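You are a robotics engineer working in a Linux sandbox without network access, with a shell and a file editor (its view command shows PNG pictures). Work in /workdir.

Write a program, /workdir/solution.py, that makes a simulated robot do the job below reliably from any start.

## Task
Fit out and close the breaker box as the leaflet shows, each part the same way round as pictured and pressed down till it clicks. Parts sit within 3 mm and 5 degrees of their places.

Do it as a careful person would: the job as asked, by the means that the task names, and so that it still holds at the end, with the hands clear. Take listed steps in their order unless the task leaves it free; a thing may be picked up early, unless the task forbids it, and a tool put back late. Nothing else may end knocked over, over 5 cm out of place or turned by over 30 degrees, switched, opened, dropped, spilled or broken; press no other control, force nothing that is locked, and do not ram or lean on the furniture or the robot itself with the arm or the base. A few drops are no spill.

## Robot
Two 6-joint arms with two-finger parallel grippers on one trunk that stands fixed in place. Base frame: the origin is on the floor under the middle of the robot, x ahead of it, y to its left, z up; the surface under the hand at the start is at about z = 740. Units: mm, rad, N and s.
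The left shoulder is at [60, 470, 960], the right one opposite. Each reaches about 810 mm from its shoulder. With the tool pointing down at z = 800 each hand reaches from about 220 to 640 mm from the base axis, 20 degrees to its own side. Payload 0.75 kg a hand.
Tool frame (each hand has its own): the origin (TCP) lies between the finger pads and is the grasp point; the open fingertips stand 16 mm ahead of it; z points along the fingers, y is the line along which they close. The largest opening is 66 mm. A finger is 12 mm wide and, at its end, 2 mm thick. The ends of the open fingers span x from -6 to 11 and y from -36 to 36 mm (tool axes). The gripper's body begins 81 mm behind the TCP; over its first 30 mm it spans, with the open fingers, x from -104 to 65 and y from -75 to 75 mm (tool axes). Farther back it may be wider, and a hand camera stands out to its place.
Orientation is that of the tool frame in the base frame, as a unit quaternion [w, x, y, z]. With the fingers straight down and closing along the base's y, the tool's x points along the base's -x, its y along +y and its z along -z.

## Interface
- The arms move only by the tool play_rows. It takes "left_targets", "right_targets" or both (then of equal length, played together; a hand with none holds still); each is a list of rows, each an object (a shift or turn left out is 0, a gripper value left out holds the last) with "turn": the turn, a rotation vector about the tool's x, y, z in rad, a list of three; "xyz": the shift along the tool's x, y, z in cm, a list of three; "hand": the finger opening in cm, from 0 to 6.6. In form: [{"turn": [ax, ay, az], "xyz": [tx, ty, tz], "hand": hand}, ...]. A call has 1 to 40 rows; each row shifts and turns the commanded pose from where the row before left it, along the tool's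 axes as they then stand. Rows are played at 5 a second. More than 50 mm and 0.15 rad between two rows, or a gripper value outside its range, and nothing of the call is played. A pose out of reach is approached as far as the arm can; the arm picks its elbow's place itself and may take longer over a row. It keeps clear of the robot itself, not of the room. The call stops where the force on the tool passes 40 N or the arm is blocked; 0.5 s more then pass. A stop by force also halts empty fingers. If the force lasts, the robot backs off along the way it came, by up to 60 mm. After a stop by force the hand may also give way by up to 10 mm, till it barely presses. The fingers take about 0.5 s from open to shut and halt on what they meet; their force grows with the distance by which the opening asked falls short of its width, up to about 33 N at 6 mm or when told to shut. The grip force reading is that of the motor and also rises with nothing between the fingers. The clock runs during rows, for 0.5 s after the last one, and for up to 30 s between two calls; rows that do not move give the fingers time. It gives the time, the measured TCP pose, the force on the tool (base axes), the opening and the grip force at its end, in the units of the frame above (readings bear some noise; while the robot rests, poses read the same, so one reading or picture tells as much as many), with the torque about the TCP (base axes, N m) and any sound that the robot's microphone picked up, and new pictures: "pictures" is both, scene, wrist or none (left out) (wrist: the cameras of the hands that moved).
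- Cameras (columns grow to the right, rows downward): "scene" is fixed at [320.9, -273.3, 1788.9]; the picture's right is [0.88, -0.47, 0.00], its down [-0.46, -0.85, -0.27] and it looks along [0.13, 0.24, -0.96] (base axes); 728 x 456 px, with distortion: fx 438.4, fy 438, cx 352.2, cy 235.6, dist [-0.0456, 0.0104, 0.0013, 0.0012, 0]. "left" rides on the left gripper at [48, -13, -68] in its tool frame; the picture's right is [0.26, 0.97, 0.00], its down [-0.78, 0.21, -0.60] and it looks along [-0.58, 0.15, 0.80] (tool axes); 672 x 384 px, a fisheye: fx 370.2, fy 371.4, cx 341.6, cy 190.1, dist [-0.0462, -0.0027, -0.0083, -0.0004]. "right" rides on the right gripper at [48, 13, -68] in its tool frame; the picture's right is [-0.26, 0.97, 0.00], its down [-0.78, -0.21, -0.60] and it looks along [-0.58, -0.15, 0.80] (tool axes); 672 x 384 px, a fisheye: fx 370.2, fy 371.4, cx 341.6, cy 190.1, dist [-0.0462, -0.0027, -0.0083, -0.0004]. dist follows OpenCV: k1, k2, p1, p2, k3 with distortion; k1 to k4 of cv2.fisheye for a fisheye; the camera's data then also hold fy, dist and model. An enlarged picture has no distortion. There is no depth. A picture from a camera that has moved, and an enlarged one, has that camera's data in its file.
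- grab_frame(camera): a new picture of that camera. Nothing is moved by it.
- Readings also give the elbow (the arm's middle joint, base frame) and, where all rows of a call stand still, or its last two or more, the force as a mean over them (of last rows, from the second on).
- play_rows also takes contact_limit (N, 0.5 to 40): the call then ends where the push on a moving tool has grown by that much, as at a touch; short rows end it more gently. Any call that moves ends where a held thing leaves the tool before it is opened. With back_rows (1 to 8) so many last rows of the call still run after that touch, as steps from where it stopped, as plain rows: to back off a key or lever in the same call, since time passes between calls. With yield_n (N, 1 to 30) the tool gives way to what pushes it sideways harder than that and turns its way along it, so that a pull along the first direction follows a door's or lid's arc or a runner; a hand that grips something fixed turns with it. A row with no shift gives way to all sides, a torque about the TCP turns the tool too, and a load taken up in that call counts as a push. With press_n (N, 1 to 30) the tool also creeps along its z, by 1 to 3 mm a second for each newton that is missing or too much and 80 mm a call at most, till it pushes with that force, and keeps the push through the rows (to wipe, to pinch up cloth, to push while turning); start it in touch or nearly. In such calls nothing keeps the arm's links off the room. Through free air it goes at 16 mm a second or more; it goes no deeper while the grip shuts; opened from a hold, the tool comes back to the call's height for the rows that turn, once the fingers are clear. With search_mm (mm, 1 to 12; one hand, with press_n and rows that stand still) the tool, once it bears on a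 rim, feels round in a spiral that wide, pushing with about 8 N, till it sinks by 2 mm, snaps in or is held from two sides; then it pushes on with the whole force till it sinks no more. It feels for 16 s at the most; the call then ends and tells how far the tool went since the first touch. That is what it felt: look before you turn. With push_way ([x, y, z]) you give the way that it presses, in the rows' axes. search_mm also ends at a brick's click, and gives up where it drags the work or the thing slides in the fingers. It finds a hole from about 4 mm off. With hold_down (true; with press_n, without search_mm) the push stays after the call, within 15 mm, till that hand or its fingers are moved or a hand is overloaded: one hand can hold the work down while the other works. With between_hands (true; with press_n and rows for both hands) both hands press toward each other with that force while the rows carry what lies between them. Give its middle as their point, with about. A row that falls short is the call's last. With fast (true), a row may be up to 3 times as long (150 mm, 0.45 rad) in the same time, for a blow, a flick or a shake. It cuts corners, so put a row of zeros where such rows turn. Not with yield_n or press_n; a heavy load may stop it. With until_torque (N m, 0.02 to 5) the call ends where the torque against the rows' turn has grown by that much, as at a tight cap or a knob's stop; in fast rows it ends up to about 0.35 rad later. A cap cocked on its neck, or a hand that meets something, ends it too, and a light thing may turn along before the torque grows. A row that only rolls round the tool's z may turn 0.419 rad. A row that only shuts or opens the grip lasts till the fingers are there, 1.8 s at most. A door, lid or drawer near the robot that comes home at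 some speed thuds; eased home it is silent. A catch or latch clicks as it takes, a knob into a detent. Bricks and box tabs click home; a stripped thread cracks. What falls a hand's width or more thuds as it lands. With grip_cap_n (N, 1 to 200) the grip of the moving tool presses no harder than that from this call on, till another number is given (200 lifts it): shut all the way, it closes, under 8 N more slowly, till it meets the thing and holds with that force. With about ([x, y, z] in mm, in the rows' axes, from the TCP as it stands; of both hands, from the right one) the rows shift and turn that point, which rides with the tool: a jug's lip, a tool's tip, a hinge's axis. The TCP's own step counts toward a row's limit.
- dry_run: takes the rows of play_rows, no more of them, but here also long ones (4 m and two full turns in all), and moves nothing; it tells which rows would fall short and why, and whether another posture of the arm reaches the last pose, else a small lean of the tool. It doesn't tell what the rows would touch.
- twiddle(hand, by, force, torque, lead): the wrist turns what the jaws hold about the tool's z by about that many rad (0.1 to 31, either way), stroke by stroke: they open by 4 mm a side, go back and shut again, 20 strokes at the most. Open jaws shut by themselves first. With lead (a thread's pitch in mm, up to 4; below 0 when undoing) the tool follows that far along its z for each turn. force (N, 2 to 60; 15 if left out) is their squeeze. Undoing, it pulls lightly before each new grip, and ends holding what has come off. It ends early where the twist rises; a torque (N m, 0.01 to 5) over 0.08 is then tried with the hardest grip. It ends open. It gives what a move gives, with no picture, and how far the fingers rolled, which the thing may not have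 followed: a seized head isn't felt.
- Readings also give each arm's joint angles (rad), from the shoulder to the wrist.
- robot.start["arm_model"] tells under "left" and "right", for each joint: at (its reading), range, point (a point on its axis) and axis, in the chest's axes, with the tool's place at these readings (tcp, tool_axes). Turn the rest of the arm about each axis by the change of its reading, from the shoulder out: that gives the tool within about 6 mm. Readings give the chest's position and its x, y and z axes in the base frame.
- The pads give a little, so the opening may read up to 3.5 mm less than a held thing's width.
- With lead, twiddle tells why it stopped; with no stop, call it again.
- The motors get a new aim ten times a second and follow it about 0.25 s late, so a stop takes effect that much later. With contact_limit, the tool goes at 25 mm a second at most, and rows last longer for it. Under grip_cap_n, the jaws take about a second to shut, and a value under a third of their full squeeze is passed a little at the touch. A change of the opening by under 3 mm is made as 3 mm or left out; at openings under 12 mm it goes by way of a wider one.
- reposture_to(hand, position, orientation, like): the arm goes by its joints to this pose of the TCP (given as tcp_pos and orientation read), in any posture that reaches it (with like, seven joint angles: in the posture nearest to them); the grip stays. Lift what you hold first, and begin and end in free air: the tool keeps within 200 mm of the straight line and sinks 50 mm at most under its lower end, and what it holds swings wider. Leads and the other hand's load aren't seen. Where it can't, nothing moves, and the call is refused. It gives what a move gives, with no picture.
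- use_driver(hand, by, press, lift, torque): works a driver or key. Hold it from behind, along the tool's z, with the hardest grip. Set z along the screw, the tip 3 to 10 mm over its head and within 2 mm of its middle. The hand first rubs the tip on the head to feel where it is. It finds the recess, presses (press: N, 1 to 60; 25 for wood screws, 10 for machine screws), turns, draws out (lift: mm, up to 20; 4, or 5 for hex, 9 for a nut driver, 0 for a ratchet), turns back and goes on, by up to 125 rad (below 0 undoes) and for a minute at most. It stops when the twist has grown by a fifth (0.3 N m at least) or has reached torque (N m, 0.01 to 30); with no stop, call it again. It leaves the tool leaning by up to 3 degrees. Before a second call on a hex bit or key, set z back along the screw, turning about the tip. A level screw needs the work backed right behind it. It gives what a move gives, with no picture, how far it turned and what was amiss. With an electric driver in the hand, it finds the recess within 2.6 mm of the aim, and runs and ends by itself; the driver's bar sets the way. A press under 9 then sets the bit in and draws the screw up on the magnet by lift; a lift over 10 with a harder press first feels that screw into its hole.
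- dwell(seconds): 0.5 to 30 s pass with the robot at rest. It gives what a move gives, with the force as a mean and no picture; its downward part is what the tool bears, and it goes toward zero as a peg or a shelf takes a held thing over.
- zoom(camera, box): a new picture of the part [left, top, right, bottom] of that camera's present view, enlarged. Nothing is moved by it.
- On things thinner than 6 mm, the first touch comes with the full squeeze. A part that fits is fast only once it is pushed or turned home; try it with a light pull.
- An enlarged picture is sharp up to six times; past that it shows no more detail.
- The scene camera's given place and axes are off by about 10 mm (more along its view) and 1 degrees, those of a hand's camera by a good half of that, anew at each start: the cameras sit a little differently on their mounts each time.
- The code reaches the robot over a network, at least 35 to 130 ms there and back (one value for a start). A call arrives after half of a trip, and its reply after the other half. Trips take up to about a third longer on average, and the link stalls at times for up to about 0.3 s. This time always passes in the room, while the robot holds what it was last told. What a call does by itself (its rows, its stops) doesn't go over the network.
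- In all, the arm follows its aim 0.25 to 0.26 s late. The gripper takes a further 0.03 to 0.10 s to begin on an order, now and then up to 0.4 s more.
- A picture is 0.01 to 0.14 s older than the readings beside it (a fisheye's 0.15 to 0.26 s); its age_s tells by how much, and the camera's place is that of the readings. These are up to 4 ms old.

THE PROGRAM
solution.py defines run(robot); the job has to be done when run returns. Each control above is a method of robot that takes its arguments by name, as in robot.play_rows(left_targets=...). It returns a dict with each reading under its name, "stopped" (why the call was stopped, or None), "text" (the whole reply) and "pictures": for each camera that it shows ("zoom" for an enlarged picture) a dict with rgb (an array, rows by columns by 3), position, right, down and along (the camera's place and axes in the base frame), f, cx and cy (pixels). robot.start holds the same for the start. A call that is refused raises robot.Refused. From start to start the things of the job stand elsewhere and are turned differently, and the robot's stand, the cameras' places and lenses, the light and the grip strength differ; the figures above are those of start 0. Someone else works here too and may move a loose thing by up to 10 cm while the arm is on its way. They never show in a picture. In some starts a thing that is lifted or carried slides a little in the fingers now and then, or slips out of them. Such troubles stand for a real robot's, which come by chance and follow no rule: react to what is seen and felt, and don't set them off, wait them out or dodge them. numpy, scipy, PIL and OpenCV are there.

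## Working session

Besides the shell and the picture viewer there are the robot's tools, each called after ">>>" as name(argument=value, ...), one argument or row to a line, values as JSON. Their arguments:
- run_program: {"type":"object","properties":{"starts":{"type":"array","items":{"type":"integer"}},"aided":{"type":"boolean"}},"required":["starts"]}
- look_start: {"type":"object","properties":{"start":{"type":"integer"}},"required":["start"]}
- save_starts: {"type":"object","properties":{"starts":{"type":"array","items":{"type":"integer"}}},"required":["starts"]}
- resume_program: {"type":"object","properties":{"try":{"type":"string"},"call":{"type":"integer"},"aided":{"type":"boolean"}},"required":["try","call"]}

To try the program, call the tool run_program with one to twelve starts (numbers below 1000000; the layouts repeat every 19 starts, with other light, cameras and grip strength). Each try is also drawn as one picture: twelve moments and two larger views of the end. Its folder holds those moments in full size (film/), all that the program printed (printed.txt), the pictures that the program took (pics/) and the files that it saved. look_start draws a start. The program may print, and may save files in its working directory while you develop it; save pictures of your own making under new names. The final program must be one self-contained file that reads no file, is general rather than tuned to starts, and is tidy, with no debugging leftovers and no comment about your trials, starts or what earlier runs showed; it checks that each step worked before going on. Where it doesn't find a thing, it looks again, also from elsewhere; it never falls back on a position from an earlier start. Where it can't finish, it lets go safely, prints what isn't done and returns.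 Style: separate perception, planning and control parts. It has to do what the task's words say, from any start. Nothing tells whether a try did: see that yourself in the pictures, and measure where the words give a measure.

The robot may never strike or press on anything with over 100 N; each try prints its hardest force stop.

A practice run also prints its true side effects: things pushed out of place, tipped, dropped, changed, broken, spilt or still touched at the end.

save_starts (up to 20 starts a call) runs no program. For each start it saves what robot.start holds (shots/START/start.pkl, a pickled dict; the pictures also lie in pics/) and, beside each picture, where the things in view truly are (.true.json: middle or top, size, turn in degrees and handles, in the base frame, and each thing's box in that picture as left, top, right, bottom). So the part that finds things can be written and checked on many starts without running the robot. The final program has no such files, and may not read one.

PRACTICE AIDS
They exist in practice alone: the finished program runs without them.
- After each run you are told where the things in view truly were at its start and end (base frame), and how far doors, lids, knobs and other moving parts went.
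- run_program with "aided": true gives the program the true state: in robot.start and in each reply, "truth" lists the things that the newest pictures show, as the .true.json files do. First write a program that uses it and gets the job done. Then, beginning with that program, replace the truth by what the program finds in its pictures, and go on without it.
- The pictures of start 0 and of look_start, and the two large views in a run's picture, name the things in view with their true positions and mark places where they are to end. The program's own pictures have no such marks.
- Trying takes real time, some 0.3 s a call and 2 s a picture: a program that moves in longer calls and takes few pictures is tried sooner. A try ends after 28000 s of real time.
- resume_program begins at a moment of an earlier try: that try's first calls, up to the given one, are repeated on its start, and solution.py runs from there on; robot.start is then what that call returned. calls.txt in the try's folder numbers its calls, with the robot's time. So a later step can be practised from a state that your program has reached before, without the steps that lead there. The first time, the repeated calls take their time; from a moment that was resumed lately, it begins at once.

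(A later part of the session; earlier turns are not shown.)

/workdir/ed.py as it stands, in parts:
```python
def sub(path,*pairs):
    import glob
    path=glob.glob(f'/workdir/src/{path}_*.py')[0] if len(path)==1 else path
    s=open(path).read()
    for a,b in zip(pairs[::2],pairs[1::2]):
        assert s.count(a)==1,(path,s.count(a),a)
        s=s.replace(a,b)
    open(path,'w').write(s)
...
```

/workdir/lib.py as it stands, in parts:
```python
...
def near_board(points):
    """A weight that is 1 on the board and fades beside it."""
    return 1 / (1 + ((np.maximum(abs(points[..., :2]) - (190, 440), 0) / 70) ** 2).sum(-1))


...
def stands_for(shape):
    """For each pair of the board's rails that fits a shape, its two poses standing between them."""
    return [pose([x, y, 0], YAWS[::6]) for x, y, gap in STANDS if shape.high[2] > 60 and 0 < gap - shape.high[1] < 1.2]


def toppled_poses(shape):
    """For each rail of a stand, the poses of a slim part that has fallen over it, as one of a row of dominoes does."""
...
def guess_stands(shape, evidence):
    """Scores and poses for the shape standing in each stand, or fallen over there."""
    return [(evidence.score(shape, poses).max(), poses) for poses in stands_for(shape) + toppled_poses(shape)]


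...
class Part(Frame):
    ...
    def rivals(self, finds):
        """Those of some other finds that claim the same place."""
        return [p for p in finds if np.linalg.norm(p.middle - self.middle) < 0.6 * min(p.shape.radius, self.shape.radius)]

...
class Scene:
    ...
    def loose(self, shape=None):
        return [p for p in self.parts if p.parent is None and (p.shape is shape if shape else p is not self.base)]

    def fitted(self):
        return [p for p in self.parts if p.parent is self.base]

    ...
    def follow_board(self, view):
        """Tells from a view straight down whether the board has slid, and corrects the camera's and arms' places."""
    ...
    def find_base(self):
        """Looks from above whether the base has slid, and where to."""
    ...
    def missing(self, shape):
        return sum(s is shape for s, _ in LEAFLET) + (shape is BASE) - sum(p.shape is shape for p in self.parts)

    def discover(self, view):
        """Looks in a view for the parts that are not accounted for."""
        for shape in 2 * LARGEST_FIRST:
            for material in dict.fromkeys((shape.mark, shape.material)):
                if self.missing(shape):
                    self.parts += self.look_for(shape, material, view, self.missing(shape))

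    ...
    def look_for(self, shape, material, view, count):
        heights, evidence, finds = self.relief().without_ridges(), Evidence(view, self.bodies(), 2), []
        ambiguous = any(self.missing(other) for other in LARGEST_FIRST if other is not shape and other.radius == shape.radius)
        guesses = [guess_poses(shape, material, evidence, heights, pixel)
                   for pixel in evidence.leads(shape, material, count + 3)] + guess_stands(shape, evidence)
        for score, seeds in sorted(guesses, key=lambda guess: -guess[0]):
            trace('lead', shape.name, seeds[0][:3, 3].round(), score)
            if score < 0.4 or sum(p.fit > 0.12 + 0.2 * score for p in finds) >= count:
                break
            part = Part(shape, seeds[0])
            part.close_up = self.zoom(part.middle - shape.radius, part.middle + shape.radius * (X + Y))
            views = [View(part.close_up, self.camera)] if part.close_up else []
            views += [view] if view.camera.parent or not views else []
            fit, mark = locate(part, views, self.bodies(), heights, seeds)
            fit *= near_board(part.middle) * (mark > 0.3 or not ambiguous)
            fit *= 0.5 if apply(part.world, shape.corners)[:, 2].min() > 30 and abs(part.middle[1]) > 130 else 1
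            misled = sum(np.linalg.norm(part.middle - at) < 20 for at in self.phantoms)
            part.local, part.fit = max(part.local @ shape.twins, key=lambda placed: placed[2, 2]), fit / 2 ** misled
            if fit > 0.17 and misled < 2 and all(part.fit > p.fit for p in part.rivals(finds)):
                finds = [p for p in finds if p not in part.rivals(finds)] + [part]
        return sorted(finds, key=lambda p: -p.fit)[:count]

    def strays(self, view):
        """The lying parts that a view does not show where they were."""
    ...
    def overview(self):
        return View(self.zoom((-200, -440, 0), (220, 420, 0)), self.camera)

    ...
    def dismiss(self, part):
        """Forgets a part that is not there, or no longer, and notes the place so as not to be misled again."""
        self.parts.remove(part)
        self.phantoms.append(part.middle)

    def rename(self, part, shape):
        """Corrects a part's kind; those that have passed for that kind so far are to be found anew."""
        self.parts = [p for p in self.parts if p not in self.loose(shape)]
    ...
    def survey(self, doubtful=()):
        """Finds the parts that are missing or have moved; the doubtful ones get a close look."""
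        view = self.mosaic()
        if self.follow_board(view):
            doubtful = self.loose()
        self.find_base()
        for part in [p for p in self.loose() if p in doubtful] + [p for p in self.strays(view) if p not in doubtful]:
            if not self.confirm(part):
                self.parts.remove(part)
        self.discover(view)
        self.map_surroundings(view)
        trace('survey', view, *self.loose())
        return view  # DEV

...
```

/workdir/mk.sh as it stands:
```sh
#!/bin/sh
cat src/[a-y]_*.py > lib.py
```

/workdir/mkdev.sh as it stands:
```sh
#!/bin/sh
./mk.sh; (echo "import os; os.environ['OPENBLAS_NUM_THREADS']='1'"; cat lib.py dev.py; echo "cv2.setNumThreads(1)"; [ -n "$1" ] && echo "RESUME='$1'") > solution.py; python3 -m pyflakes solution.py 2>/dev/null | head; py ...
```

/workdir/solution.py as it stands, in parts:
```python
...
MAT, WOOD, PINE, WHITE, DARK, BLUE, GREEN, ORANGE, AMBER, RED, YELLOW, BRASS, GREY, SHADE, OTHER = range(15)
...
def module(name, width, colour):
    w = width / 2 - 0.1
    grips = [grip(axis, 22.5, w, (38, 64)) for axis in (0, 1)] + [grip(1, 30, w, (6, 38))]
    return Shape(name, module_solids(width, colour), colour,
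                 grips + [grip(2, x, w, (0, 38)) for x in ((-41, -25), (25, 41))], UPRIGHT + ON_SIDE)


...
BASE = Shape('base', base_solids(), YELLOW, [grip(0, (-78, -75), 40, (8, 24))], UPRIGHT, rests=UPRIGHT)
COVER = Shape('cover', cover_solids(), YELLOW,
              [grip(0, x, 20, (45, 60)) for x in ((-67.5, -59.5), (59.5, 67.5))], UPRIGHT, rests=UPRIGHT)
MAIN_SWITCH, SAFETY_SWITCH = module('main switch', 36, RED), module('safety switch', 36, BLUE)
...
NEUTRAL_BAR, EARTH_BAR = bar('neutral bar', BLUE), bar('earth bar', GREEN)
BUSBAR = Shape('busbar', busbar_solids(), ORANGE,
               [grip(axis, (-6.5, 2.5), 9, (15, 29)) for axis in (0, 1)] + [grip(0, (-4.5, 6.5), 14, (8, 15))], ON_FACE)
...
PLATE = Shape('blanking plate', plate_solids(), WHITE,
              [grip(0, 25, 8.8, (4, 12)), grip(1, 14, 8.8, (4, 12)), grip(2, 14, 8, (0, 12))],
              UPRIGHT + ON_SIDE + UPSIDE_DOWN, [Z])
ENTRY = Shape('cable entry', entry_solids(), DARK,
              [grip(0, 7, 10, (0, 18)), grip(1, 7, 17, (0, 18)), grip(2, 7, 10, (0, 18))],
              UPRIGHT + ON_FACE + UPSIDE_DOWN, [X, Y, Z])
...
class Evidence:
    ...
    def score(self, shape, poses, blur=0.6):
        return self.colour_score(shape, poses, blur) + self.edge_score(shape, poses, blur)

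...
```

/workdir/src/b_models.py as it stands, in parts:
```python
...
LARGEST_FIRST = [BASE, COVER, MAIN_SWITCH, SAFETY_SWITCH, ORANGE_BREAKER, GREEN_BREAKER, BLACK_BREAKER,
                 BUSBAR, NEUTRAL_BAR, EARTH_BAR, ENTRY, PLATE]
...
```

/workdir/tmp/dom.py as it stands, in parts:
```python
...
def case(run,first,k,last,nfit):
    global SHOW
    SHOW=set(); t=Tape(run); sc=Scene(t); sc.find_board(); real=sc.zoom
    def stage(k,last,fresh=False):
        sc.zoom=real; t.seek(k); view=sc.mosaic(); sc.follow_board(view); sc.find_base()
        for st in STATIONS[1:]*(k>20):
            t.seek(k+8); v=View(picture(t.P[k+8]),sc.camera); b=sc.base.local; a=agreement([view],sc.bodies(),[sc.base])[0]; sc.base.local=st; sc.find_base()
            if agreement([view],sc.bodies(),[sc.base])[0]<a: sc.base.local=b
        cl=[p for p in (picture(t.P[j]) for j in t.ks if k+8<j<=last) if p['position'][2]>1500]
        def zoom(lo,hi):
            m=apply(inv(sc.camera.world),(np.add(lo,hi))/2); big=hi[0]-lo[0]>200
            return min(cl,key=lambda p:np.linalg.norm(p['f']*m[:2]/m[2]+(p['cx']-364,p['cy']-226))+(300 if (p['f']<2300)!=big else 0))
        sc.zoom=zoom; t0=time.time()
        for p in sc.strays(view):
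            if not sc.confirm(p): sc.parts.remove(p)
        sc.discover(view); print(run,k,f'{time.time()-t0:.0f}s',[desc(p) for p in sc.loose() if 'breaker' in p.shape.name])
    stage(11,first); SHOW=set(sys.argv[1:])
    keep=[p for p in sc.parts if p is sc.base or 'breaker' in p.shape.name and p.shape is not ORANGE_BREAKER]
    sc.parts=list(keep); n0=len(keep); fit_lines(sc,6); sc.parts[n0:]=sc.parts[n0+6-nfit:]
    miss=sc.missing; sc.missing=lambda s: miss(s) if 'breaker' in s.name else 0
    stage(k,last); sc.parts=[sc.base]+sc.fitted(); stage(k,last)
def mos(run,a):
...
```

```bash
cd /workdir && cat src/i_skills.py src/j_job.py
```

```text
# ======================================================================================
# Control: handling things
# ======================================================================================

class Hands:
    """The skills of the two arms, of which one works at a time while the other rests."""

    def __init__(self, scene):
        self.scene, self.arms = scene, scene.arms

    def look(self, arm, base_doubt=1):
        arm.send([arm.aim])
        view = glance(self.scene, arm, base_doubt)
        if arm.load and arm.opening < 3:
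            raise Setback(f'the {arm.load.shape.name} slipped out')
        if arm.load and in_sight(self.scene, arm.load, view):
            self.inspect(arm.load, view)
        trace('  carrying', arm.load, view, '' if in_sight(self.scene, arm.load, view) else 'HIDDEN') if arm.load else 0
        return view

    def inspect(self, part, view):
        """Sees how a part sits in the fingers, and that it is the one that was meant."""
        refit_held(self.scene, part, view)
        if part.shape is BUSBAR:
            check_way_round(self.scene, part, view)
        elif (shape := kind_by_lever(self.scene, part, view)) is not part.shape:
            self.scene.rename(part, shape)
            raise Setback(f'the {shape.name} was taken by mistake')

    def travel(self, arm, goal, opening=None, lowest=30):
        up, down = Room(self.scene.relief()).route(arm, goal, arm.opening if opening is None else opening, lowest)
        if opening is not None and len(up) > 1:
            arm.swing(up[1:])
        arm.swing((up[1:] if opening is None else []) + down[:1] + down, opening)
        with contextlib.suppress(arm.robot.Refused):
            arm.sync()
        trace('travel', arm.name, arm.miss(goal, TIP), 'reach', arm.model.solve(goal)[1])

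    def rest(self, working=None):
        for arm in self.arms:
            if arm is not working and not arm.at_rest:
                self.travel(arm, arm.model.forward(arm.home), lowest=150)

    def hover(self, arm, tool, opening=None, least=0):
        """Brings the hand to a safe height over a pose, and returns that height."""
        self.rest(arm)
        height = max(least, Room(self.scene.relief()).headroom(tool, arm.opening if opening is None else opening, arm.load))
        goal = within_reach(arm, shifted(tool, height * Z), LONGEST_REACH + 4)
        shift, turn = apart(arm.tool, goal)
        if shift < 20 and turn < 12 * DEG:
            arm.glide(goal, opening=opening)
        else:
            self.travel(arm, goal, opening, 150 if arm.at_rest else 30)
        return height

    def look_round(self, arm, sights):
        """Views from the hand's camera; a sight is the fingertips' place, bearing, lean and roll, as for the left arm."""
        self.rest(arm)
        for point, bearing, lean, roll in sights:
            tool = leaning_tool(np.multiply(point, (1, arm.side, 1)), bearing * arm.side, lean, roll * arm.side)
            arm.swing([arm.joints_for(within_reach(arm, tool, 570))])
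            yield self.look(arm)

    def calibrate(self, arm):
        """Shows the board to the hand's camera from several sides."""
        sights = [((-20, 60, 190), -30, 0, 0), ((0, 20, 130), -45, 25, 60), ((0, 60, 120), -45, 20, -70),
                  ((-40, 250, 150), 0, 0, 0), ((-40, 120, 170), -20, 15, 30), ((0, 150, 150), -30, 25, -30)]
        if not any(len(arm.model.sightings) >= 4 for _ in self.look_round(arm, 2 * sights)):
            raise Setback(f"the {arm.name} hand's camera does not find the board")

    def search_for(self, shape):
        """Looks over the table with the hands' cameras for a part that the scene camera does not show."""
        sights = [((x, y, 210), 0, 0, 0) for x, y in ((80, 340), (80, 170), (60, 20), (-130, 60), (-130, 300))]
        self.scene.discover_best(view for arm in self.arms for view in self.look_round(arm, sights))
        if self.scene.missing(shape):  # It is nowhere else, so the places in doubt get another chance.
            self.scene.phantoms = []

    def close_on(self, arm, tool, width):
        """Goes down to a grasp from above it and shuts the fingers."""
        arm.settle(shifted(tool, arm.miss(tool, TIP)[2] * Z), TIP, (1.5, 1.5, 5), 5)
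        arm.glide(shifted(tool, 7 * Z), 5)
        arm.lower(tool, TIP, 0)
        if arm.miss(tool, TIP)[2] < 5:
            arm.settle(tool, TIP, (1.3, 1.3, 1.5), 5)
        trace('at grasp', arm.miss(tool, TIP), arm.force)
        if np.linalg.norm(arm.miss(tool, TIP)) > 4.5:
            raise Setback('the fingers were held up')
        opening, reached = arm.opening, arm.tool
        arm.grip(0)
        trace('gripped', width, arm.opening, arm.miss(tool, TIP))
        if not -3.5 < arm.opening - width < 2:
            failure = Empty if arm.opening < 1 else Setback
            arm.grip(opening)
            raise failure('the fingers did not take hold as planned')
        return reached

    def approach(self, part, transfer):
        """Goes to a lying part and looks at it from there.  Returns the hold to take it with."""
        scene, hold = self.scene, transfer.take(part.world)
        for _ in range(4):
            if np.isinf(hold.cost):
                break
            arm, tool = hold.arm, part.world @ hold.grasp
            self.hover(arm, tool, transfer.room.opening(tool, hold.width), 30)
            view = self.look(arm)
            hands = [frame for a in self.arms for frame in a.fingers + a.links]
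            if not (part.close_up and scene.relocate(part, [view, View(part.close_up, scene.camera, hands)])
                    or scene.relocate(part, [view])):
                trace('  absent', part, view)
                scene.dismiss(part)
                raise Setback(f'the {part.shape.name} is not where it was')
            part.local = part.shape.nearest(part.local, tool @ inv(hold.grasp))
            if part.shape is BUSBAR:
                check_way_round(scene, part, view)
            hold = transfer.take(part.world, hold)
            trace('  lying', part, view, hold.arm.name, hold.width, hold.cost)
            shift, turn = apart(tool, part.world @ hold.grasp)
            if hold.arm is arm and shift < 15 and turn < 25 * DEG and np.isfinite(hold.cost):
                return hold
        part.missed.append(hold.grasp)
        raise Setback(f'there is no hold on the {part.shape.name}')

    def pick(self, part, transfer):
        """Lifts a part.  Returns the hold as it has turned out."""
        arm, grasp, width, cost = self.approach(part, transfer)
        tool = part.world @ grasp
        opening = transfer.room.opening(tool, width)
        if abs(opening - arm.opening) > 3 or apart(arm.tool, tool)[1] > 4 * DEG:
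            self.hover(arm, tool, opening)
        part.missed.append(grasp)
        try:
            reached = self.close_on(arm, tool, width)
        except Empty:
            self.scene.dismiss(part)
            raise
        slack = difference(tool @ pose(TIP), reached @ pose(TIP)) * (1, 0, 1, 0, 1, 0)
        part.parent, part.local = arm.hand, pose(TIP) @ inv(nudged(grasp @ pose(TIP), slack))
        arm.load, part.close_up, part.gripped, part.missed = part, None, part.local, []
        self.lift(arm, part)
        before = part.local  # DEV
        self.look(arm)
        trace('  shift in hand', difference(inv(before) @ pose(TIP), inv(part.local) @ pose(TIP)) / np.r_[1, 1, 1, DEG, DEG, DEG])
        shift, turn = apart(grasp @ pose(TIP), inv(part.local) @ pose(TIP))
        return Hold(arm, grasp if shift < 3 and turn < 5 * DEG else inv(part.local), width, cost)

    def lift(self, arm, part):
        """Raises what the fingers have taken; a part that proves fast in the base is left there."""
        start = arm.tool
        seats = [pose(place) for shape, place in LEAFLET if shape is part.shape
                 and np.linalg.norm(apply(self.scene.base.local, place + shape.middle) - part.middle) < 6]
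        for height in (15, 30) if seats else (30,):
            arm.glide(shifted(start, height * Z), 6)
            trace('  lifted', height, arm.miss(start, TIP))
            if seats and arm.miss(start, TIP)[2] < height - (5 if part.shape.radius < 40 else 9):
                arm.glide(start, 4)
                part.parent, part.local, part.fast = self.scene.base, seats[0], True
                self.let_go(arm, part)
                raise Setback(f'the {part.shape.name} is fast in its seat')

    def let_go(self, arm, part):
        """Opens the fingers round a part and lifts them clear."""
        arm.grip(Room(self.scene.relief(part)).opening(arm.tool, arm.opening + 1))
        if part.parent is arm.hand:
            part.attach(None)
        arm.load = None
        try:
            self.withdraw(arm)
        except Stopped:  # The robot may take the parting for a slip.
            self.withdraw(arm)

    def withdraw(self, arm):
        height = Room(self.scene.relief()).headroom(arm.tool, arm.opening, arm.load)
        arm.glide(within_reach(arm, shifted(arm.tool, height * Z), LONGEST_REACH + 4), 8)

    def give_up(self, arm):
        """Lowers any load onto what is beneath it, lets go and takes the hand clear."""
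        if arm.load:
            drop = Room(self.scene.relief()).gap_below(arm.tool, arm.opening, arm.load)
            with contextlib.suppress(Stopped):
                arm.glide(shifted(arm.tool, -max(drop, 0) * Z), 4)
            arm.load.attach(None)
        arm.load = None
        arm.grip(arm.opening + 12)
        self.withdraw(arm)

    def put_away(self, arm):
        """Puts down what a hand still holds, opens it and takes it clear."""
        part = arm.load
        if part and arm.opening < 3:
            self.scene.parts.remove(part)
            part = arm.load = None
        arm.relax()
        if not part:
            arm.grip(max(arm.opening + 4, 14))
        self.withdraw(arm)
        if part:
            self.look(arm)
            hold = Hold(arm, inv(part.local), arm.opening + 1, 0)
            self.set_down(arm, Room(self.scene.relief()).nearest_place(part, hold))

    def check_hold(self, arm, place):
        """Sees that the load, as it now sits in the fingers, can still be brought to a place (a frame)."""
        goal = place.world @ inv(arm.load.local)
        turn = apart(arm.tool, goal)[1]
        cramped = turn > 12 * DEG and np.isinf(Room(self.scene.relief()).costs(goal[None], arm.opening)).any()
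        trace('  TURNED', turn / DEG, cramped) if turn > 12 * DEG else 0
        if turn > 60 * DEG or cramped or np.isinf(posture_costs(arm, goal, 0.3)):
            raise Setback(f'the {arm.load.shape.name} has turned in the fingers')

    def line_up(self, arm, place, offset, within):
        """Holds the load at an offset from a place (a frame), as seen by the hand's camera."""
        for _ in range(3):
            goal = shifted(place.world, offset) @ inv(arm.load.local)
            arm.settle(goal, arm.load.local[:3, 3], np.maximum(within, (2, 2, 3)), 4)
            self.look(arm)
            self.check_hold(arm, place)
            before, goal = goal, shifted(place.world, offset) @ inv(arm.load.local)
            if apart(before, goal)[0] < 3:
                break
        arm.settle(goal, arm.load.local[:3, 3], within, 8)
        trace('lined up', arm.miss(goal, arm.load.local[:3, 3]))

    def set_down(self, arm, place):
        part = arm.load
        height = self.hover(arm, place @ inv(part.local))
        self.line_up(arm, Frame(place), height * Z, (0.6, 0.6, 3) if part.shape is BUSBAR else (2, 2, 4))
        goal, point = place @ inv(part.local), apply(part.local, part.shape.middle)
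        if part.shape is BUSBAR:
            arm.work_in(goal, point)
        else:
            arm.lower(goal, point, 1.5)
        arm.relax()
        self.let_go(arm, part)
        part.local = shifted(place, (part.middle - apply(place, part.shape.middle)) * (1, 1, 0))

    def seems_seated(self, arm, seat):
        self.look(arm)
        middle = pose(arm.load.shape.middle)
        error = difference(seat.world @ middle, arm.load.world @ middle)
        trace('  seated?', error / np.r_[1, 1, 1, DEG, DEG, DEG])
        return (abs(error) < (1.3, 1.8, 3, 6 * DEG, 4 * DEG, 4 * DEG)).all()

    def check_base(self, arm):
        """Looks where the base is, which slides easily when a part rubs on it."""
        self.scene.find_base()
        self.look(arm, 2)

    def push_in(self, arm, seat, gap, in_row, clicks):
        """Lowers the load a gap off a seat, slides it up to that and presses.  Returns whether it went in."""
        part = arm.load
        goal, point = seat.world @ inv(part.local), part.local[:3, 3]
        circled = arm.work_in(shifted(goal, gap), point)
        if arm.miss(goal, point)[2] > 4:
            return False
        if arm.clicks == clicks and in_row and (circled or gap.any()):
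            if circled:  # A part stays where it clicks, and the busbar needs a row without gaps.
                self.check_base(arm)
                goal, point = seat.world @ inv(part.local), part.local[:3, 3]
                trace('  re-aimed', arm.miss(goal, point), rotvec(goal @ inv(arm.tool)) / DEG)
                shift, turn = apart(arm.tool, goal)
                if shift > 15 or turn > 12 * DEG:
                    return False
            arm.slide(goal, point)
        arm.press(goal, point, FIRST_PUSHES.get(part.shape, 30) + 4 * min(part.refusals, 2), clicks)
        if arm.clicks <= clicks and arm.miss(goal, point)[2] < -arm.DEEPEST:
            raise Setback(f'the {part.shape.name} gave way in the fingers')
        return True

    def insert(self, arm, seat):
        """Presses the load into its seat (a frame in the base) and lets go.  Returns False, still holding it, if it cannot."""
        part, shape, clicks, pops = arm.load, arm.load.shape, arm.clicks, len(arm.pops)
        lead = np.array(LEAD_INS.get(shape, MODULE_LEAD_IN))
        aside = lead * (1, 1, 0)
        height = self.hover(arm, shifted(seat.world, aside) @ inv(part.local))
        if height > lead[2] + 10 and aside.any() or height > lead[2] + 20:
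            self.line_up(arm, seat, aside + height * Z, (1.5, 1.5, 5))
        biases = PLATE_BIASES if shape is PLATE else ROW_BIASES if aside.any() else BIASES
        # Nothing guides the first plate down: it is lowered a little off its neighbour and then slid up to it.
        gap = -2 * Y * (shape is PLATE and all(p.shape is not PLATE for p in self.scene.fitted()))
        for bias in np.roll(biases, -part.tries, 0):
            part.tries += 1
            self.check_hold(arm, seat)
            arm.glide(shifted(seat.world, lead + 3 * Z) @ inv(part.local), 8)
            self.line_up(arm, seat, lead[2] * Z + 0.25 * aside + bias + gap / 2, (0.8, 0.8, 2.5))
            went_in = self.push_in(arm, Frame(shifted(seat.local, bias), seat.parent), gap, aside.any(), clicks)
            refused = arm.clicks == clicks and len(arm.pops) == pops
            part.refusals += went_in and refused
            may_stay = went_in and shape is not PLATE  # A plate that is left loose may fall into the box.
            if arm.clicks > clicks or may_stay and (
                    not refused or shape is COVER or part.refusals > 2 and self.seems_seated(arm, seat)):
                part.parent, part.local = seat.parent, seat.local
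                self.let_go(arm, part)
                return True
            arm.relax()
            arm.glide(shifted(arm.tool, (lead[2] + 3 - (part.world - seat.world)[2, 3]) * Z), 5)
            self.check_base(arm)
            if went_in and shape is ENTRY or shape is PLATE:  # A plate may have rolled in the fingers unseen.
                break
        return False

    def press_home(self, part, spot):
        """Presses on a spot of a seated part with the fingertips, where they can get at it."""
        arm, tool, _, cost = plan_touch(self.scene, apply(part.world, spot))
        if np.isfinite(cost):
            height, clicks = self.hover(arm, tool, 0), arm.clicks
            self.look(arm)
            arm.settle(shifted(tool, height * Z), TIP, (1, 1, 4), 6)
            arm.lower(tool, TIP, 7)
            arm.press(tool, TIP, 33, clicks)
            self.withdraw(arm)

    def nudge(self, transfer):
        """Pushes a part a little way with the fingertips, to where it is easier to take."""
        arm, tool, stroke = plan_nudge(self.scene, transfer)
        height = self.hover(arm, tool, 0)
        self.look(arm)
        arm.settle(shifted(tool, height * Z), TIP, (2, 2, 5), 4)
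        arm.glide(shifted(tool, 7 * Z), 5)
        arm.lower(tool, TIP, 0)
        arm.glide(shifted(tool, stroke), 3)
        arm.glide(shifted(tool, stroke - 8 * unit(stroke)), 4)
        self.withdraw(arm)

    def drag_base(self, station):
        """Takes the base by its front and slides it to a station; the front is raised over the nest's rim."""
        scene, base = self.scene, self.scene.base
        handle = next((p for p in scene.parts if p.shape is COVER and p.parent is base), base)
        arm, grasp, width, cost = plan_base_hold(scene, handle, station)
        if np.isinf(cost):
            raise Setback('there is no hold on the base')
        self.hover(arm, handle.world @ grasp, width + 14, 40)
        self.look(arm)
        self.close_on(arm, handle.world @ grasp, width)
        grasp = inv(base.local) @ handle.world @ grasp
        grasp = shifted(grasp, arm.miss(base.local @ grasp, TIP) * (0, 1, 1))
        outward = base.local[0, 3] - station[0, 3]
        goal = shifted(station, -X if 1.5 < outward < 10 else 1.5 * X)
        way = [tipped(base.local, 7), tipped(goal, 7)] if outward > 10 else [tipped(goal, 5 if outward < -10 else 2)]
        try:
            arm.haul(np.array(way + [goal]) @ grasp)
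        finally:
            base.local = shifted(station, arm.miss(station @ grasp, TIP) * X)
        arm.relax()
        arm.grip(width + 12)
        arm.glide(within_reach(arm, shifted(arm.tool, 60 * Z)), 8)
        view = self.look(arm, 3)
        trace('  dragged', base, view)


# ======================================================================================
# The job
# ======================================================================================

class Job:
    """Works through the leaflet, and picks up the thread again after a setback."""

    ATTEMPTS = 12
    SNUG = (2.5, 0.9)  # mm and degrees by which the base may be off in its nest

    def __init__(self, robot):
        self.robot, self.scene = robot, Scene(robot)
        self.hands = Hands(self.scene)
        self.open_lines = dict.fromkeys(LEAFLET)  # each with the station at which it is to be done
        self.handled, self.tried, self.clicks_waived, self.jogs = set(), set(), 0, 0
        self.troubles = (Setback, robot.Refused, ValueError, IndexError, cv2.error)  # the last three: a useless picture

    def prepare(self):
        scene, arms = self.scene, [Arm(self.robot, name) for name in ('left', 'right')]
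        for arm in arms:
            arm.stand_aside()
        if not any(scene.find_board() > 0.2 for _ in range(3)):
            raise Setback('the board is not to be seen')
        for arm in arms:
            arm.anchor(scene.robot_pose)
        scene.arms += arms
        scene.survey()
        for arm in arms:
            self.persist(self.hands.calibrate, arm)
        self.open_lines = plan_stations(scene)

    def carry(self, transfer, hold=None):
        """Takes a part, by way of other places if need be, till a hand holds it fit for a goal."""
        part = transfer.part
        self.handled.add(part)
        if not hold and (np.isinf(transfer.cost) or len(part.missed) > 2):
            try:
                self.hands.nudge(transfer)
            finally:
                self.scene.dismiss(part)
            raise Setback(f'the {part.shape.name} had to be pushed free')
        for _ in range(6):
            hold = hold or self.hands.pick(part, transfer)
            place, final = transfer.put(hold)
            trace('put', final, place[:3, 3], place[2, :3])
            if final:
                return hold.arm, place
            self.hands.set_down(hold.arm, place)
            hold = None
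        raise Setback(f'the {part.shape.name} cannot be turned the right way')

    def base_within(self, station, shift, degrees):
        return np.less(apart(self.scene.base.local, station), (shift, degrees * DEG)).all()

    def move_base(self, station):
        scene = self.scene
        for _ in range(3):
            scene.find_base()
            if self.base_within(station, 9, 4):
                break
            for _ in scene.loose():
                if not (transfer := plan_clearing(scene, station, self.open_lines)):
                    break
                self.hands.set_down(*self.carry(transfer))
            self.jogs = 0
            self.hands.drag_base(station)
        else:
            raise Setback('the base does not go where it should')
        if station is STATIONS[0]:
            self.nestle_base(station)

    def nestle_base(self, nest):
        """Jogs the base if it seems askew in its nest; twice at most, as the cameras may err by as much."""
        while self.jogs < 2 and not self.base_within(nest, *self.SNUG):
            self.take_stock()  # It may be the board that has slid.
            if not self.base_within(nest, *self.SNUG):
                self.jogs += 1
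                self.hands.drag_base(nest)
                self.scene.find_base()

    def get_ready(self, line):
        """Checks what lies where and brings the base within reach.  Returns the transfer for the line."""
        scene, shape = self.scene, line[0]
        if scene.strays(scene.overview()) or not scene.loose(shape):
            self.take_stock()
        if not scene.loose(shape) or scene.missing(shape) and shape in self.tried:
            self.hands.search_for(shape)
        if not scene.loose(shape):
            raise Setback(f'no {shape.name} is to be seen')
        self.move_base(self.open_lines[line])
        transfer = plan_fitting(scene, line, scene.base.local)
        if np.isinf(transfer.cost) and (station := plan_other_station(scene, line)) is not None:
            self.open_lines[line] = station
            self.move_base(station)
            transfer = plan_fitting(scene, line, scene.base.local)
        return transfer

    def fit(self, transfer, place):
        part, shape, hold = transfer.part, transfer.shape, None
        self.tried.add(shape)
        if abs(part.local[2, 2]) < 0.7 and not part.refusals:
            part.local = min(part.local @ shape.twins, key=lambda placed: transfer.take(placed).cost)
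        for _ in range(2):
            arm, goal = self.carry(transfer, hold)
            refusals = part.refusals
            if self.hands.insert(arm, Frame(shape.nearest(pose(place), goal), self.scene.base)):
                return
            if shape is not ENTRY or part.refusals == refusals:
                break
            # A cable entry looks the same upside down, and only the missing click gives that away.
            part.local = part.gripped = part.local @ shape.twins[1]
            hold = Hold(arm, inv(part.local), arm.opening + 1, 0)
        part.missed.append(inv(part.local))
        raise Setback(f'the {shape.name} does not go home')

    def clicks_owed(self):
        """How many of the parts in the base have not clicked, or have popped out again."""
        return len(self.scene.fitted()) - sum(arm.clicks for arm in self.scene.arms)

    def secure(self, part):
        """Presses on a part, and on those near which something has popped out, till all have clicked."""
        pops = [at for arm in self.scene.arms for at in arm.pops]
        others = [p for p in self.scene.fitted() if pops and p is not part]
        suspects = [part] + sorted(others, key=lambda p: np.linalg.norm(pops - p.middle, axis=1).min())
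        for suspect in suspects[:3] + suspects + suspects[:3] if part.fast else suspects[:2] + suspects[:4]:
            for spot in PRESS_SPOTS.get(suspect.shape, MODULE_SPOTS):
                if self.clicks_owed() > self.clicks_waived:
                    self.hands.press_home(suspect, spot)
        if self.clicks_owed() > self.clicks_waived and not part.fast:
            part.attach(None)
            part.local = min(part.local @ part.shape.twins, key=lambda placed: placed[2, 2])
            self.handled.add(part)
            raise Setback(f'the {part.shape.name} does not click')
        self.clicks_waived = self.clicks_owed()
        trace('SETBACK clicks waived', self.clicks_waived) if self.clicks_waived else 0
        for arm in self.scene.arms:
            arm.pops = []

    def do_line(self, line):
        place = line[1]
        while not self.scene.part_in(place):
            self.fit(self.get_ready(line), place)
        self.secure(self.scene.part_in(place))

    def free_hands(self):
        for arm in self.scene.arms:
            for _ in range(2):
                with contextlib.suppress(*self.troubles):
                    if not arm.at_rest:
                        self.hands.put_away(arm)
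                    break
            else:
                trace('SETBACK giving up the load')
                self.hands.give_up(arm)

    def take_stock(self, afresh=False):
        self.free_hands()
        self.hands.rest()
        if afresh:
            self.scene.parts = [self.scene.base] + self.scene.fitted()
        self.scene.survey(self.handled)
        self.handled = set()

    def persist(self, step, *arguments):
        for attempt in range(self.ATTEMPTS):
            try:
                if attempt:
                    self.take_stock(afresh=attempt % 4 == 0)
                return step(*arguments)
            except self.troubles as setback:
                print('Setback:', setback)
                trace('SETBACK', setback, '' if isinstance(setback, Setback) else 'CRASH ' + traceback.format_exc())
        raise Setback('too many setbacks')

    def work(self):
        for line in list(self.open_lines):
            trace('=====', self, line[0].name)
            self.persist(self.do_line, line)
            del self.open_lines[line]

    def finish(self):
        """Puts the base back into its nest, sees that the cover has stayed on, and takes the hands clear."""
        self.move_base(STATIONS[0])
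        if not self.open_lines and (cover := self.scene.part_in(dict(LEAFLET)[COVER])):
            self.secure(cover)
        self.hands.rest()

    def tidy_up(self):
        """Ends the job, done or not.  Returns whether the base is in its nest and the hands are clear."""
        trace('=====', self, 'nest')
        self.jogs = 0
        try:
            if self.open_lines:
                self.persist(self.free_hands)
            self.persist(self.finish)
            return True
        except Setback:
            with contextlib.suppress(*self.troubles):
                self.free_hands()
                self.hands.rest()
            return False


def run(robot):
    cv2.setNumThreads(1)
    job = Job(robot)
    try:
        job.prepare()
        job.work()
    except job.troubles as setback:
        print(f'Giving up: {setback}.')
    tidy = not job.scene.arms or job.tidy_up()
    undone = [f'fitting the {shape.name}' for shape, place in LEAFLET
              if (shape, place) in job.open_lines or not job.scene.part_in(place)]
    undone += ['getting every fitted part to click'] * (job.clicks_owed() > 0) + ['tidying up'] * (not tidy)
    print('Not done: ' + ', '.join(undone) if undone else 'The breaker box is fitted out and closed.')
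```

```bash
cd /workdir && cp -r src bak/src065a && ./mk.sh && time python3 - < tmp/dom.py; cat tmp/replay.py; cat tmp/hooktopple.py
```

```text
065_start313 11 24s ['green  [-65 180  35] t0 x+1 f0.46', 'black  [-66 230  35] t0 x+1 f0.54']
065_start313 910 3s ['green  [-65 180  35] t0 x+1 f0.46', 'black  [-66 230  35] t0 x+1 f0.54', 'orange [-65 209  18] t66 x-1 f0.55', 'green  [-66 330  35] t0 x+1 f0.54', 'black  [-66 380  35] t0 x+1 f0.58']
065_start313 910 2s ['orange [-62 257  22] t70 x+1 f0.37', 'green  [-66 330  35] t0 x+1 f0.54', 'green  [-65 157  14] t79 x+1 f0.42', 'black  [-66 380  35] t0 x+1 f0.58', 'black  [-65 208  22] t65 x+1 f0.50']
061_start289 11 7s ['orange [-65 280  36] t1 x+1 f0.45', 'green  [-65 330  35] t1 x+1 f0.44', 'green  [-65 180  35] t0 x+1 f0.43', 'black  [-65 230  35] t0 x+1 f0.43', 'black  [-65 380  35] t1 x+1 f0.40']
061_start289 268 1s ['green  [-65 330  35] t1 x+1 f0.44', 'green  [-65 180  35] t0 x+1 f0.43', 'black  [-65 230  35] t0 x+1 f0.43', 'black  [-65 380  35] t1 x+1 f0.40', 'orange [-65 301  23] t62 x-1 f0.43']
061_start289 268 8s ['orange [-66 302  26] t61 x+1 f0.26', 'green  [-66 356  19] t90 x+1 f0.47', 'green  [-65 150  10] t101 x+1 f0.40', 'black  [-66 302  26] t62 x-1 f0.29', 'black  [-65 251  27] t53 x+1 f0.25']
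061_start289 11 6s ['orange [-65 280  36] t1 x+1 f0.45', 'green  [-65 330  35] t1 x+1 f0.44', 'green  [-65 180  35] t0 x+1 f0.43', 'black  [-65 230  35] t0 x+1 f0.43', 'black  [-65 380  35] t1 x+1 f0.40']
061_start289 313 1s ['green  [-65 330  35] t1 x+1 f0.44', 'green  [-65 180  35] t0 x+1 f0.43', 'black  [-65 230  35] t0 x+1 f0.43', 'black  [-65 380  35] t1 x+1 f0.40', 'orange [-65 301  23] t62 x+1 f0.43']
061_start289 313 9s ['orange [-66 302  26] t62 x+1 f0.25', 'green  [-66 356  19] t90 x+1 f0.47', 'green  [-65 151  10] t99 x+1 f0.34', 'black  [-66 302  26] t61 x+1 f0.30', 'black  [-65 251  27] t53 x+1 f0.26']
061_start291 11 6s ['orange [-65 280  35] t0 x+1 f0.55', 'green  [-65 330  35] t0 x+1 f0.53', 'green  [-65 180  35] t0 x+1 f0.48', 'black  [-65 380  35] t0 x+1 f0.56', 'black  [-65 230  35] t0 x+1 f0.53']
061_start291 227 1s ['green  [-65 330  35] t0 x+1 f0.53', 'green  [-65 180  35] t0 x+1 f0.48', 'black  [-65 380  35] t0 x+1 f0.56', 'black  [-65 230  35] t0 x+1 f0.53', 'orange [-64 259  18] t70 x-1 f0.59']
061_start291 227 2s ['orange [-64 259  18] t70 x+1 f0.39', 'green  [-65 330  35] t0 x+1 f0.49', 'green  [-64 153  11] t101 x+1 f0.48', 'black  [-65 380  35] t0 x+1 f0.56', 'black  [-71 202  47] t57 x+1 f0.41']
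061_start288 11 6s ['orange [-65 280  36] t1 x+1 f0.54', 'green  [-65 330  36] t1 x+1 f0.54', 'green  [-65 180  35] t1 x+1 f0.44', 'black  [-65 379  37] t1 x+1 f0.55', 'black  [-65 230  35] t1 x+1 f0.53']
061_start288 457 3s ['green  [-65 330  36] t1 x+1 f0.54', 'green  [-65 180  35] t1 x+1 f0.44', 'black  [-65 230  35] t1 x+1 f0.53', 'orange [-65 209  26] t58 x+1 f0.53', 'black  [-65 152  18] t78 x+1 f0.29']
061_start288 457 12s ['green  [-65 330  36] t1 x+1 f0.50', 'green  [-65 152  10] t95 x+1 f0.46', 'black  [-65 209  23] t59 x+1 f0.48', 'black  [-67 206  45] t58 x+1 f0.40']
exec(open('tmp/views.py').read())
import lib
def tr(*a):
    if str(a[0]).strip() in SHOW: print(*[f'{x:.2f}' if isinstance(x,(float,np.floating)) else x for x in a if not isinstance(x,(Part,View))])
lib.trace=tr; SHOW={'board','board?','base?'}
class Tape:
    def __init__(s,run):
        s.P=pics(run); s.ks=sorted(s.P); s.start={'pictures':{'scene':picture(f'runs/{run}/pics/000_scene.png')}}; s.i=0
    def seek(s,k): s.i=s.ks.index(k)
    def zoom(s,**kw): s.i+=1; return {'pictures':{'zoom':picture(s.P[s.ks[s.i-1]])}}
def fit_lines(sc,n):
    for shape,place in LEAFLET[:n]:
        p=Part(shape,pose(place)); p.parent=sc.base; sc.parts.append(p)
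real_prepare=Job.prepare
def prepare(s):
    real_prepare(s); sc,h=s.scene,s.hands; k=int(os.getcwd().split('start')[1]); rng=np.random.default_rng(k)
    s.open_lines={l:v for l,v in s.open_lines.items() if 'breaker' in l[0].name or 'switch' in l[0].name}
    real_line=s.do_line; done=[]
    def upset():
        arm=sc.arms[0]
        if k%3==0:
            way=rng.choice([-1,1]); y=280-way*rng.choice([25,125] if way>0 else [25,75,-25])
            tool=leaning_tool(np.array([-65+rng.uniform(-10,10),y,52.]),0,0,0)
            hh=h.hover(arm,tool,0); h.look(arm); arm.settle(shifted(tool,hh*Z),TIP,(2,2,5),4); arm.glide(tool,6); done.append(1)
            arm.glide(shifted(tool,way*55*Y),6); arm.glide(shifted(tool,way*50*Y+70*Z),8)
        else:
            shape=[ORANGE_BREAKER,BLACK_BREAKER,GREEN_BREAKER][rng.integers(3)]
            tr=plan_fitting(sc,[l for l in LEAFLET if l[0] is shape][0],sc.base.local); part=tr.part; arm=h.pick(part,tr).arm
            to=np.array([-65+rng.uniform(-20,30),rng.uniform(170,340),rng.uniform(110,125)])
            arm.glide(shifted(arm.tool,(to-part.middle)*Z),8); arm.glide(shifted(arm.tool,to-part.middle),10); done.append(1)
            s.handled.add(part); part.attach(None); arm.load=None; arm.grip(arm.opening+20)
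        raise Setback('HOOK upset')
    DEV['upset']=(upset,done)
real_do=Job.do_line
def do_line(s,line):
    upset,done=DEV['upset']
    if line[0] is ORANGE_BREAKER and not done: upset()
    real_do(s,line)
Job.prepare=prepare; Job.do_line=do_line; Job.ATTEMPTS=7
real	2m19.711s
user	4m2.355s
sys	0m0.451s
```

```bash
cd /workdir && grep -n "BREAKER\|LARGEST_FIRST\|STANDS" src/b_models.py src/g_plan.py | head -30; python3 - <<'E'
import lib
for s in lib.LARGEST_FIRST: print(s.name, round(s.radius,1), s.high, s.low)
E
grep -E "=====|SETBACK|CRASH|FLIPPED|PROPPED|TOPPLED|TURNED|absent" runs/061_start288/printed.txt | cut -c1-200 | head -40
```

```text
src/b_models.py:45:STANDS = [(-65, 180 + 50 * i, 10) for i in range(5)] + [(75, 215, 19), (75, 345, 19)]  # x, y, half gap
src/b_models.py:55:                   for x, y, gap in STANDS]
src/b_models.py:279:ORANGE_BREAKER, GREEN_BREAKER, BLACK_BREAKER = (
src/b_models.py:298:              for i, shape in enumerate([ORANGE_BREAKER] + 2 * [BLACK_BREAKER] + 2 * [GREEN_BREAKER])]
src/b_models.py:300:LARGEST_FIRST = [BASE, COVER, MAIN_SWITCH, SAFETY_SWITCH, ORANGE_BREAKER, GREEN_BREAKER, BLACK_BREAKER,
base 144.4 [ 78.  120.   37.8] [ -78. -120.    0.]
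cover 146.2 [ 78. 120.  60.] [ -78. -120.    0.]
main switch 57.0 [41.  17.9 70.5] [-41.  -17.9   0. ]
safety switch 57.0 [41.  17.9 70.5] [-41.  -17.9   0. ]
orange breaker 54.8 [41.   8.9 70.5] [-41.   -8.9   0. ]
green breaker 54.8 [41.   8.9 70.5] [-41.   -8.9   0. ]
black breaker 54.8 [41.   8.9 70.5] [-41.   -8.9   0. ]
busbar 55.2 [ 6.4 52.9 28.8] [ -6.35 -52.9    0.  ]
neutral bar 30.5 [ 5.85 25.85 30.  ] [ -5.85 -25.85   0.  ]
earth bar 30.5 [ 5.85 25.85 30.  ] [ -5.85 -25.85   0.  ]
cable entry 20.2 [ 6.9 16.8 17.8] [ -6.9 -16.8   0.2]
blanking plate 27.0 [24.8  8.8 11.8] [-24.8  -8.8   0. ]
```

```bash
cd /workdir && sed -n 275,305p src/b_models.py; cat ed.py; python3 - <<'E'
from ed import *
sub('f','''        ambiguous = any(self.missing(other) for other in LARGEST_FIRST if other is not shape and other.radius == shape.radius)
''','''        alike = [other for other in LARGEST_FIRST if other.radius == shape.radius]
        ambiguous = any(self.missing(other) for other in alike if other is not shape)
''','''            fit *= near_board(part.middle) * (mark > 0.3 or not ambiguous)
''','''            fit *= near_board(part.middle) * (mark > 0.3 or not ambiguous)
            fit *= not any(part.rivals(self.loose(other)) for other in alike)
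''','''        if self.follow_board(view):
            doubtful = self.loose()
        self.find_base()
''','''        doubtful = self.loose() if self.follow_board(view) else [*doubtful, *self.leaning()]
        self.find_base()
''','''                self.parts.remove(part)
        self.discover(view)
''','''                self.parts.remove(part)
        if any(map(self.missing, BREAKERS)):  # One that has fallen may have toppled the others.
            self.parts = [p for p in self.parts if p.parent or p.shape not in BREAKERS]
        self.discover(view)
''','''    def fitted(self):
''','''    def leaning(self):
        """The breakers that lean on something, and so may sink when that is taken away."""
        return [p for p in self.loose() if p.shape in BREAKERS and 0.2 < abs(p.local[2, 2]) < 0.9]

    def fitted(self):
''')
sub('j','''        if scene.strays(scene.overview()) or not scene.loose(shape):
''','''        if scene.strays(scene.overview()) or not scene.loose(shape) or scene.leaning():
''')
E
grep -n "class Frame" -A16 src/*.py | head -40
```

```text
BASE = Shape('base', base_solids(), YELLOW, [grip(0, (-78, -75), 40, (8, 24))], UPRIGHT, rests=UPRIGHT)
COVER = Shape('cover', cover_solids(), YELLOW,
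              [grip(0, x, 20, (45, 60)) for x in ((-67.5, -59.5), (59.5, 67.5))], UPRIGHT, rests=UPRIGHT)
MAIN_SWITCH, SAFETY_SWITCH = module('main switch', 36, RED), module('safety switch', 36, BLUE)
ORANGE_BREAKER, GREEN_BREAKER, BLACK_BREAKER = (
    module(name + ' breaker', 18, colour) for name, colour in (('orange', AMBER), ('green', GREEN), ('black', DARK)))
NEUTRAL_BAR, EARTH_BAR = bar('neutral bar', BLUE), bar('earth bar', GREEN)
BUSBAR = Shape('busbar', busbar_solids(), ORANGE,
               [grip(axis, (-6.5, 2.5), 9, (15, 29)) for axis in (0, 1)] + [grip(0, (-4.5, 6.5), 14, (8, 15))], ON_FACE)
BUSBAR_SPINE = np.array([1.25, 0, 11.5])
BUSBAR_WAYS = pose(BUSBAR_SPINE, YAWS[::6]) @ pose(-BUSBAR_SPINE)
BUSBAR_ROLLS = pose(BUSBAR_SPINE, [rot(angle * DEG * Y) for angle in (-25, -12, 0, 12, 25)]) @ pose(-BUSBAR_SPINE)
PLATE = Shape('blanking plate', plate_solids(), WHITE,
              [grip(0, 25, 8.8, (4, 12)), grip(1, 14, 8.8, (4, 12)), grip(2, 14, 8, (0, 12))],
              UPRIGHT + ON_SIDE + UPSIDE_DOWN, [Z])
ENTRY = Shape('cable entry', entry_solids(), DARK,
              [grip(0, 7, 10, (0, 18)), grip(1, 7, 17, (0, 18)), grip(2, 7, 10, (0, 18))],
              UPRIGHT + ON_FACE + UPSIDE_DOWN, [X, Y, Z])

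# The leaflet: each part, in the order of fitting, with its place in the base.
LEAFLET = ([(ENTRY, (-76.5, y, 6)) for y in (60, -60)]
           + [(NEUTRAL_BAR, (58, 48, 3)), (EARTH_BAR, (58, -48, 3)), (MAIN_SWITCH, (0, 81, 5)), (SAFETY_SWITCH, (0, 45, 5))]
           + [(shape, (0, 18 - 18 * i, 5))
              for i, shape in enumerate([ORANGE_BREAKER] + 2 * [BLACK_BREAKER] + 2 * [GREEN_BREAKER])]
           + [(BUSBAR, (-35, -9, 35)), (COVER, (0, 0, 24)), (PLATE, (0, -72, 66)), (PLATE, (0, -90, 66))])
LARGEST_FIRST = [BASE, COVER, MAIN_SWITCH, SAFETY_SWITCH, ORANGE_BREAKER, GREEN_BREAKER, BLACK_BREAKER,
                 BUSBAR, NEUTRAL_BAR, EARTH_BAR, ENTRY, PLATE]
NEST = pose([55, 0, 0])

# Where a part is lined up before it enters its seat, and where a fingertip may press on it.
LEAD_INS = {ENTRY: (0, 0, 22), NEUTRAL_BAR: (0, 0, 12), EARTH_BAR: (0, 0, 12), BUSBAR: (0, 0, 12),
def sub(path,*pairs):
    import glob
    path=glob.glob(f'/workdir/src/{path}_*.py')[0] if len(path)==1 else path
    s=open(path).read()
    for a,b in zip(pairs[::2],pairs[1::2]):
        assert s.count(a)==1,(path,s.count(a),a)
        s=s.replace(a,b)
    open(path,'w').write(s)
def span(path,start,end,new):
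    import glob
    path=glob.glob(f'/workdir/src/{path}_*.py')[0] if len(path)==1 else path
    s=open(path).read(); assert s.count(start)==1,(s.count(start),start); i=s.index(start); j=s.index(end,i+1) if end else len(s)
    open(path,'w').write(s[:i]+new+s[j:])
src/d_vision.py:64:class Frame:
src/d_vision.py-65-    """A pose relative to a parent frame (None: the board), with the solids that it carries."""
src/d_vision.py-66-
src/d_vision.py-67-    def __init__(self, local, parent=None, solids=()):
src/d_vision.py-68-        self.local, self.parent, self.solids = local, parent, list(solids)
src/d_vision.py-69-
src/d_vision.py-70-    @property
src/d_vision.py-71-    def world(self):
src/d_vision.py-72-        return self.local if self.parent is None else self.parent.world @ self.local
src/d_vision.py-73-
src/d_vision.py-74-    def chain(self):
src/d_vision.py-75-        return [self] + (self.parent.chain() if self.parent else [])
src/d_vision.py-76-
src/d_vision.py-77-    def attach(self, parent):
src/d_vision.py-78-        self.local = self.world if parent is None else inv(parent.world) @ self.world
src/d_vision.py-79-        self.parent = parent
src/d_vision.py-80-
```

```bash
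cd /workdir && python3 - <<'E'
from ed import *
sub('b','''ORANGE_BREAKER, GREEN_BREAKER, BLACK_BREAKER = (
    module(name + ' breaker', 18, colour) for name, colour in (('orange', AMBER), ('green', GREEN), ('black', DARK)))
''','''BREAKERS = [module(name + ' breaker', 18, colour) for name, colour in (('orange', AMBER), ('green', GREEN), ('black', DARK))]
ORANGE_BREAKER, GREEN_BREAKER, BLACK_BREAKER = BREAKERS
''','''LARGEST_FIRST = [BASE, COVER, MAIN_SWITCH, SAFETY_SWITCH, ORANGE_BREAKER, GREEN_BREAKER, BLACK_BREAKER,
                 BUSBAR, NEUTRAL_BAR, EARTH_BAR, ENTRY, PLATE]
''','''LARGEST_FIRST = [BASE, COVER, MAIN_SWITCH, SAFETY_SWITCH, *BREAKERS, BUSBAR, NEUTRAL_BAR, EARTH_BAR, ENTRY, PLATE]
''')
sub('e','''    return [(evidence.score(shape, poses).max(), poses) for poses in stands_for(shape) + toppled_poses(shape)]
''','''    groups = [(evidence.score(shape, poses), poses) for poses in stands_for(shape) + toppled_poses(shape)]
    return [(scores.max(), poses[np.argsort(-scores)]) for scores, poses in groups]
''')
sub('tmp/dom.py','''        sc.discover(view); print''','''        if any(map(sc.missing,BREAKERS)): sc.parts=[p for p in sc.parts if p.parent or p.shape not in BREAKERS]
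        sc.discover(view); print''','''    stage(k,last); sc.parts=[sc.base]+sc.fitted(); stage(k,last)''','''    stage(k,last)''')
E
./mk.sh && time python3 - < tmp/dom.py; ./mkdev.sh; cat tmp/hooktopple.py >> solution.py; sed -i "s/if 'breaker' in l\[0\].name or 'switch' in l\[0\].name/if 'breaker' in l[0].name or 'switch' in l[0].name or 'busbar' in l[0].name/" solution.py; python3 -c "import solution"
```

```text
065_start313 11 25s ['green  [-65 180  35] t0 x+1 f0.46', 'black  [-66 230  35] t0 x+1 f0.54']
065_start313 910 2s ['orange [-62 257  22] t70 x+1 f0.37', 'green  [-66 330  35] t0 x+1 f0.54', 'green  [-65 157  16] t79 x+1 f0.44', 'black  [-66 380  35] t0 x+1 f0.58', 'black  [-69 203  54] t63 x+1 f0.34']
061_start289 11 7s ['orange [-65 280  36] t1 x+1 f0.45', 'green  [-65 330  35] t1 x+1 f0.44', 'green  [-65 180  35] t0 x+1 f0.43', 'black  [-65 230  35] t0 x+1 f0.43', 'black  [-65 380  35] t1 x+1 f0.40']
061_start289 268 13s ['orange [-66 302  26] t61 x+1 f0.26', 'green  [-66 356  19] t90 x+1 f0.47', 'green  [-65 151  10] t101 x+1 f0.39', 'black  [-65 251  27] t53 x+1 f0.25', 'black  [-84 217  60] t11 x-1 f0.18']
061_start289 11 6s ['orange [-65 280  36] t1 x+1 f0.45', 'green  [-65 330  35] t1 x+1 f0.44', 'green  [-65 180  35] t0 x+1 f0.43', 'black  [-65 230  35] t0 x+1 f0.43', 'black  [-65 380  35] t1 x+1 f0.40']
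061_start289 313 15s ['orange [-66 302  26] t62 x+1 f0.25', 'green  [-66 356  19] t90 x+1 f0.47', 'green  [-65 150  10] t100 x+1 f0.37', 'black  [-79 223  29] t53 x+1 f0.32']
061_start291 11 6s ['orange [-65 280  35] t0 x+1 f0.55', 'green  [-65 330  35] t0 x+1 f0.53', 'green  [-65 180  35] t0 x+1 f0.48', 'black  [-65 380  35] t0 x+1 f0.56', 'black  [-65 230  35] t0 x+1 f0.53']
061_start291 227 2s ['orange [-64 259  18] t70 x+1 f0.39', 'green  [-65 330  35] t0 x+1 f0.49', 'green  [-64 154  10] t100 x+1 f0.43', 'black  [-65 380  35] t0 x+1 f0.57', 'black  [-66 209  26] t58 x+1 f0.50']
061_start288 11 6s ['orange [-65 280  36] t1 x+1 f0.54', 'green  [-65 330  36] t1 x+1 f0.54', 'green  [-65 180  35] t1 x+1 f0.44', 'black  [-65 379  37] t1 x+1 f0.55', 'black  [-65 230  35] t1 x+1 f0.53']
061_start288 457 15s ['green  [-65 330  37] t1 x+1 f0.50', 'green  [-65 152  10] t95 x+1 f0.46', 'black  [-65 209  23] t59 x+1 f0.48']
real	2m16.964s
user	4m1.009s
sys	0m0.491s
```

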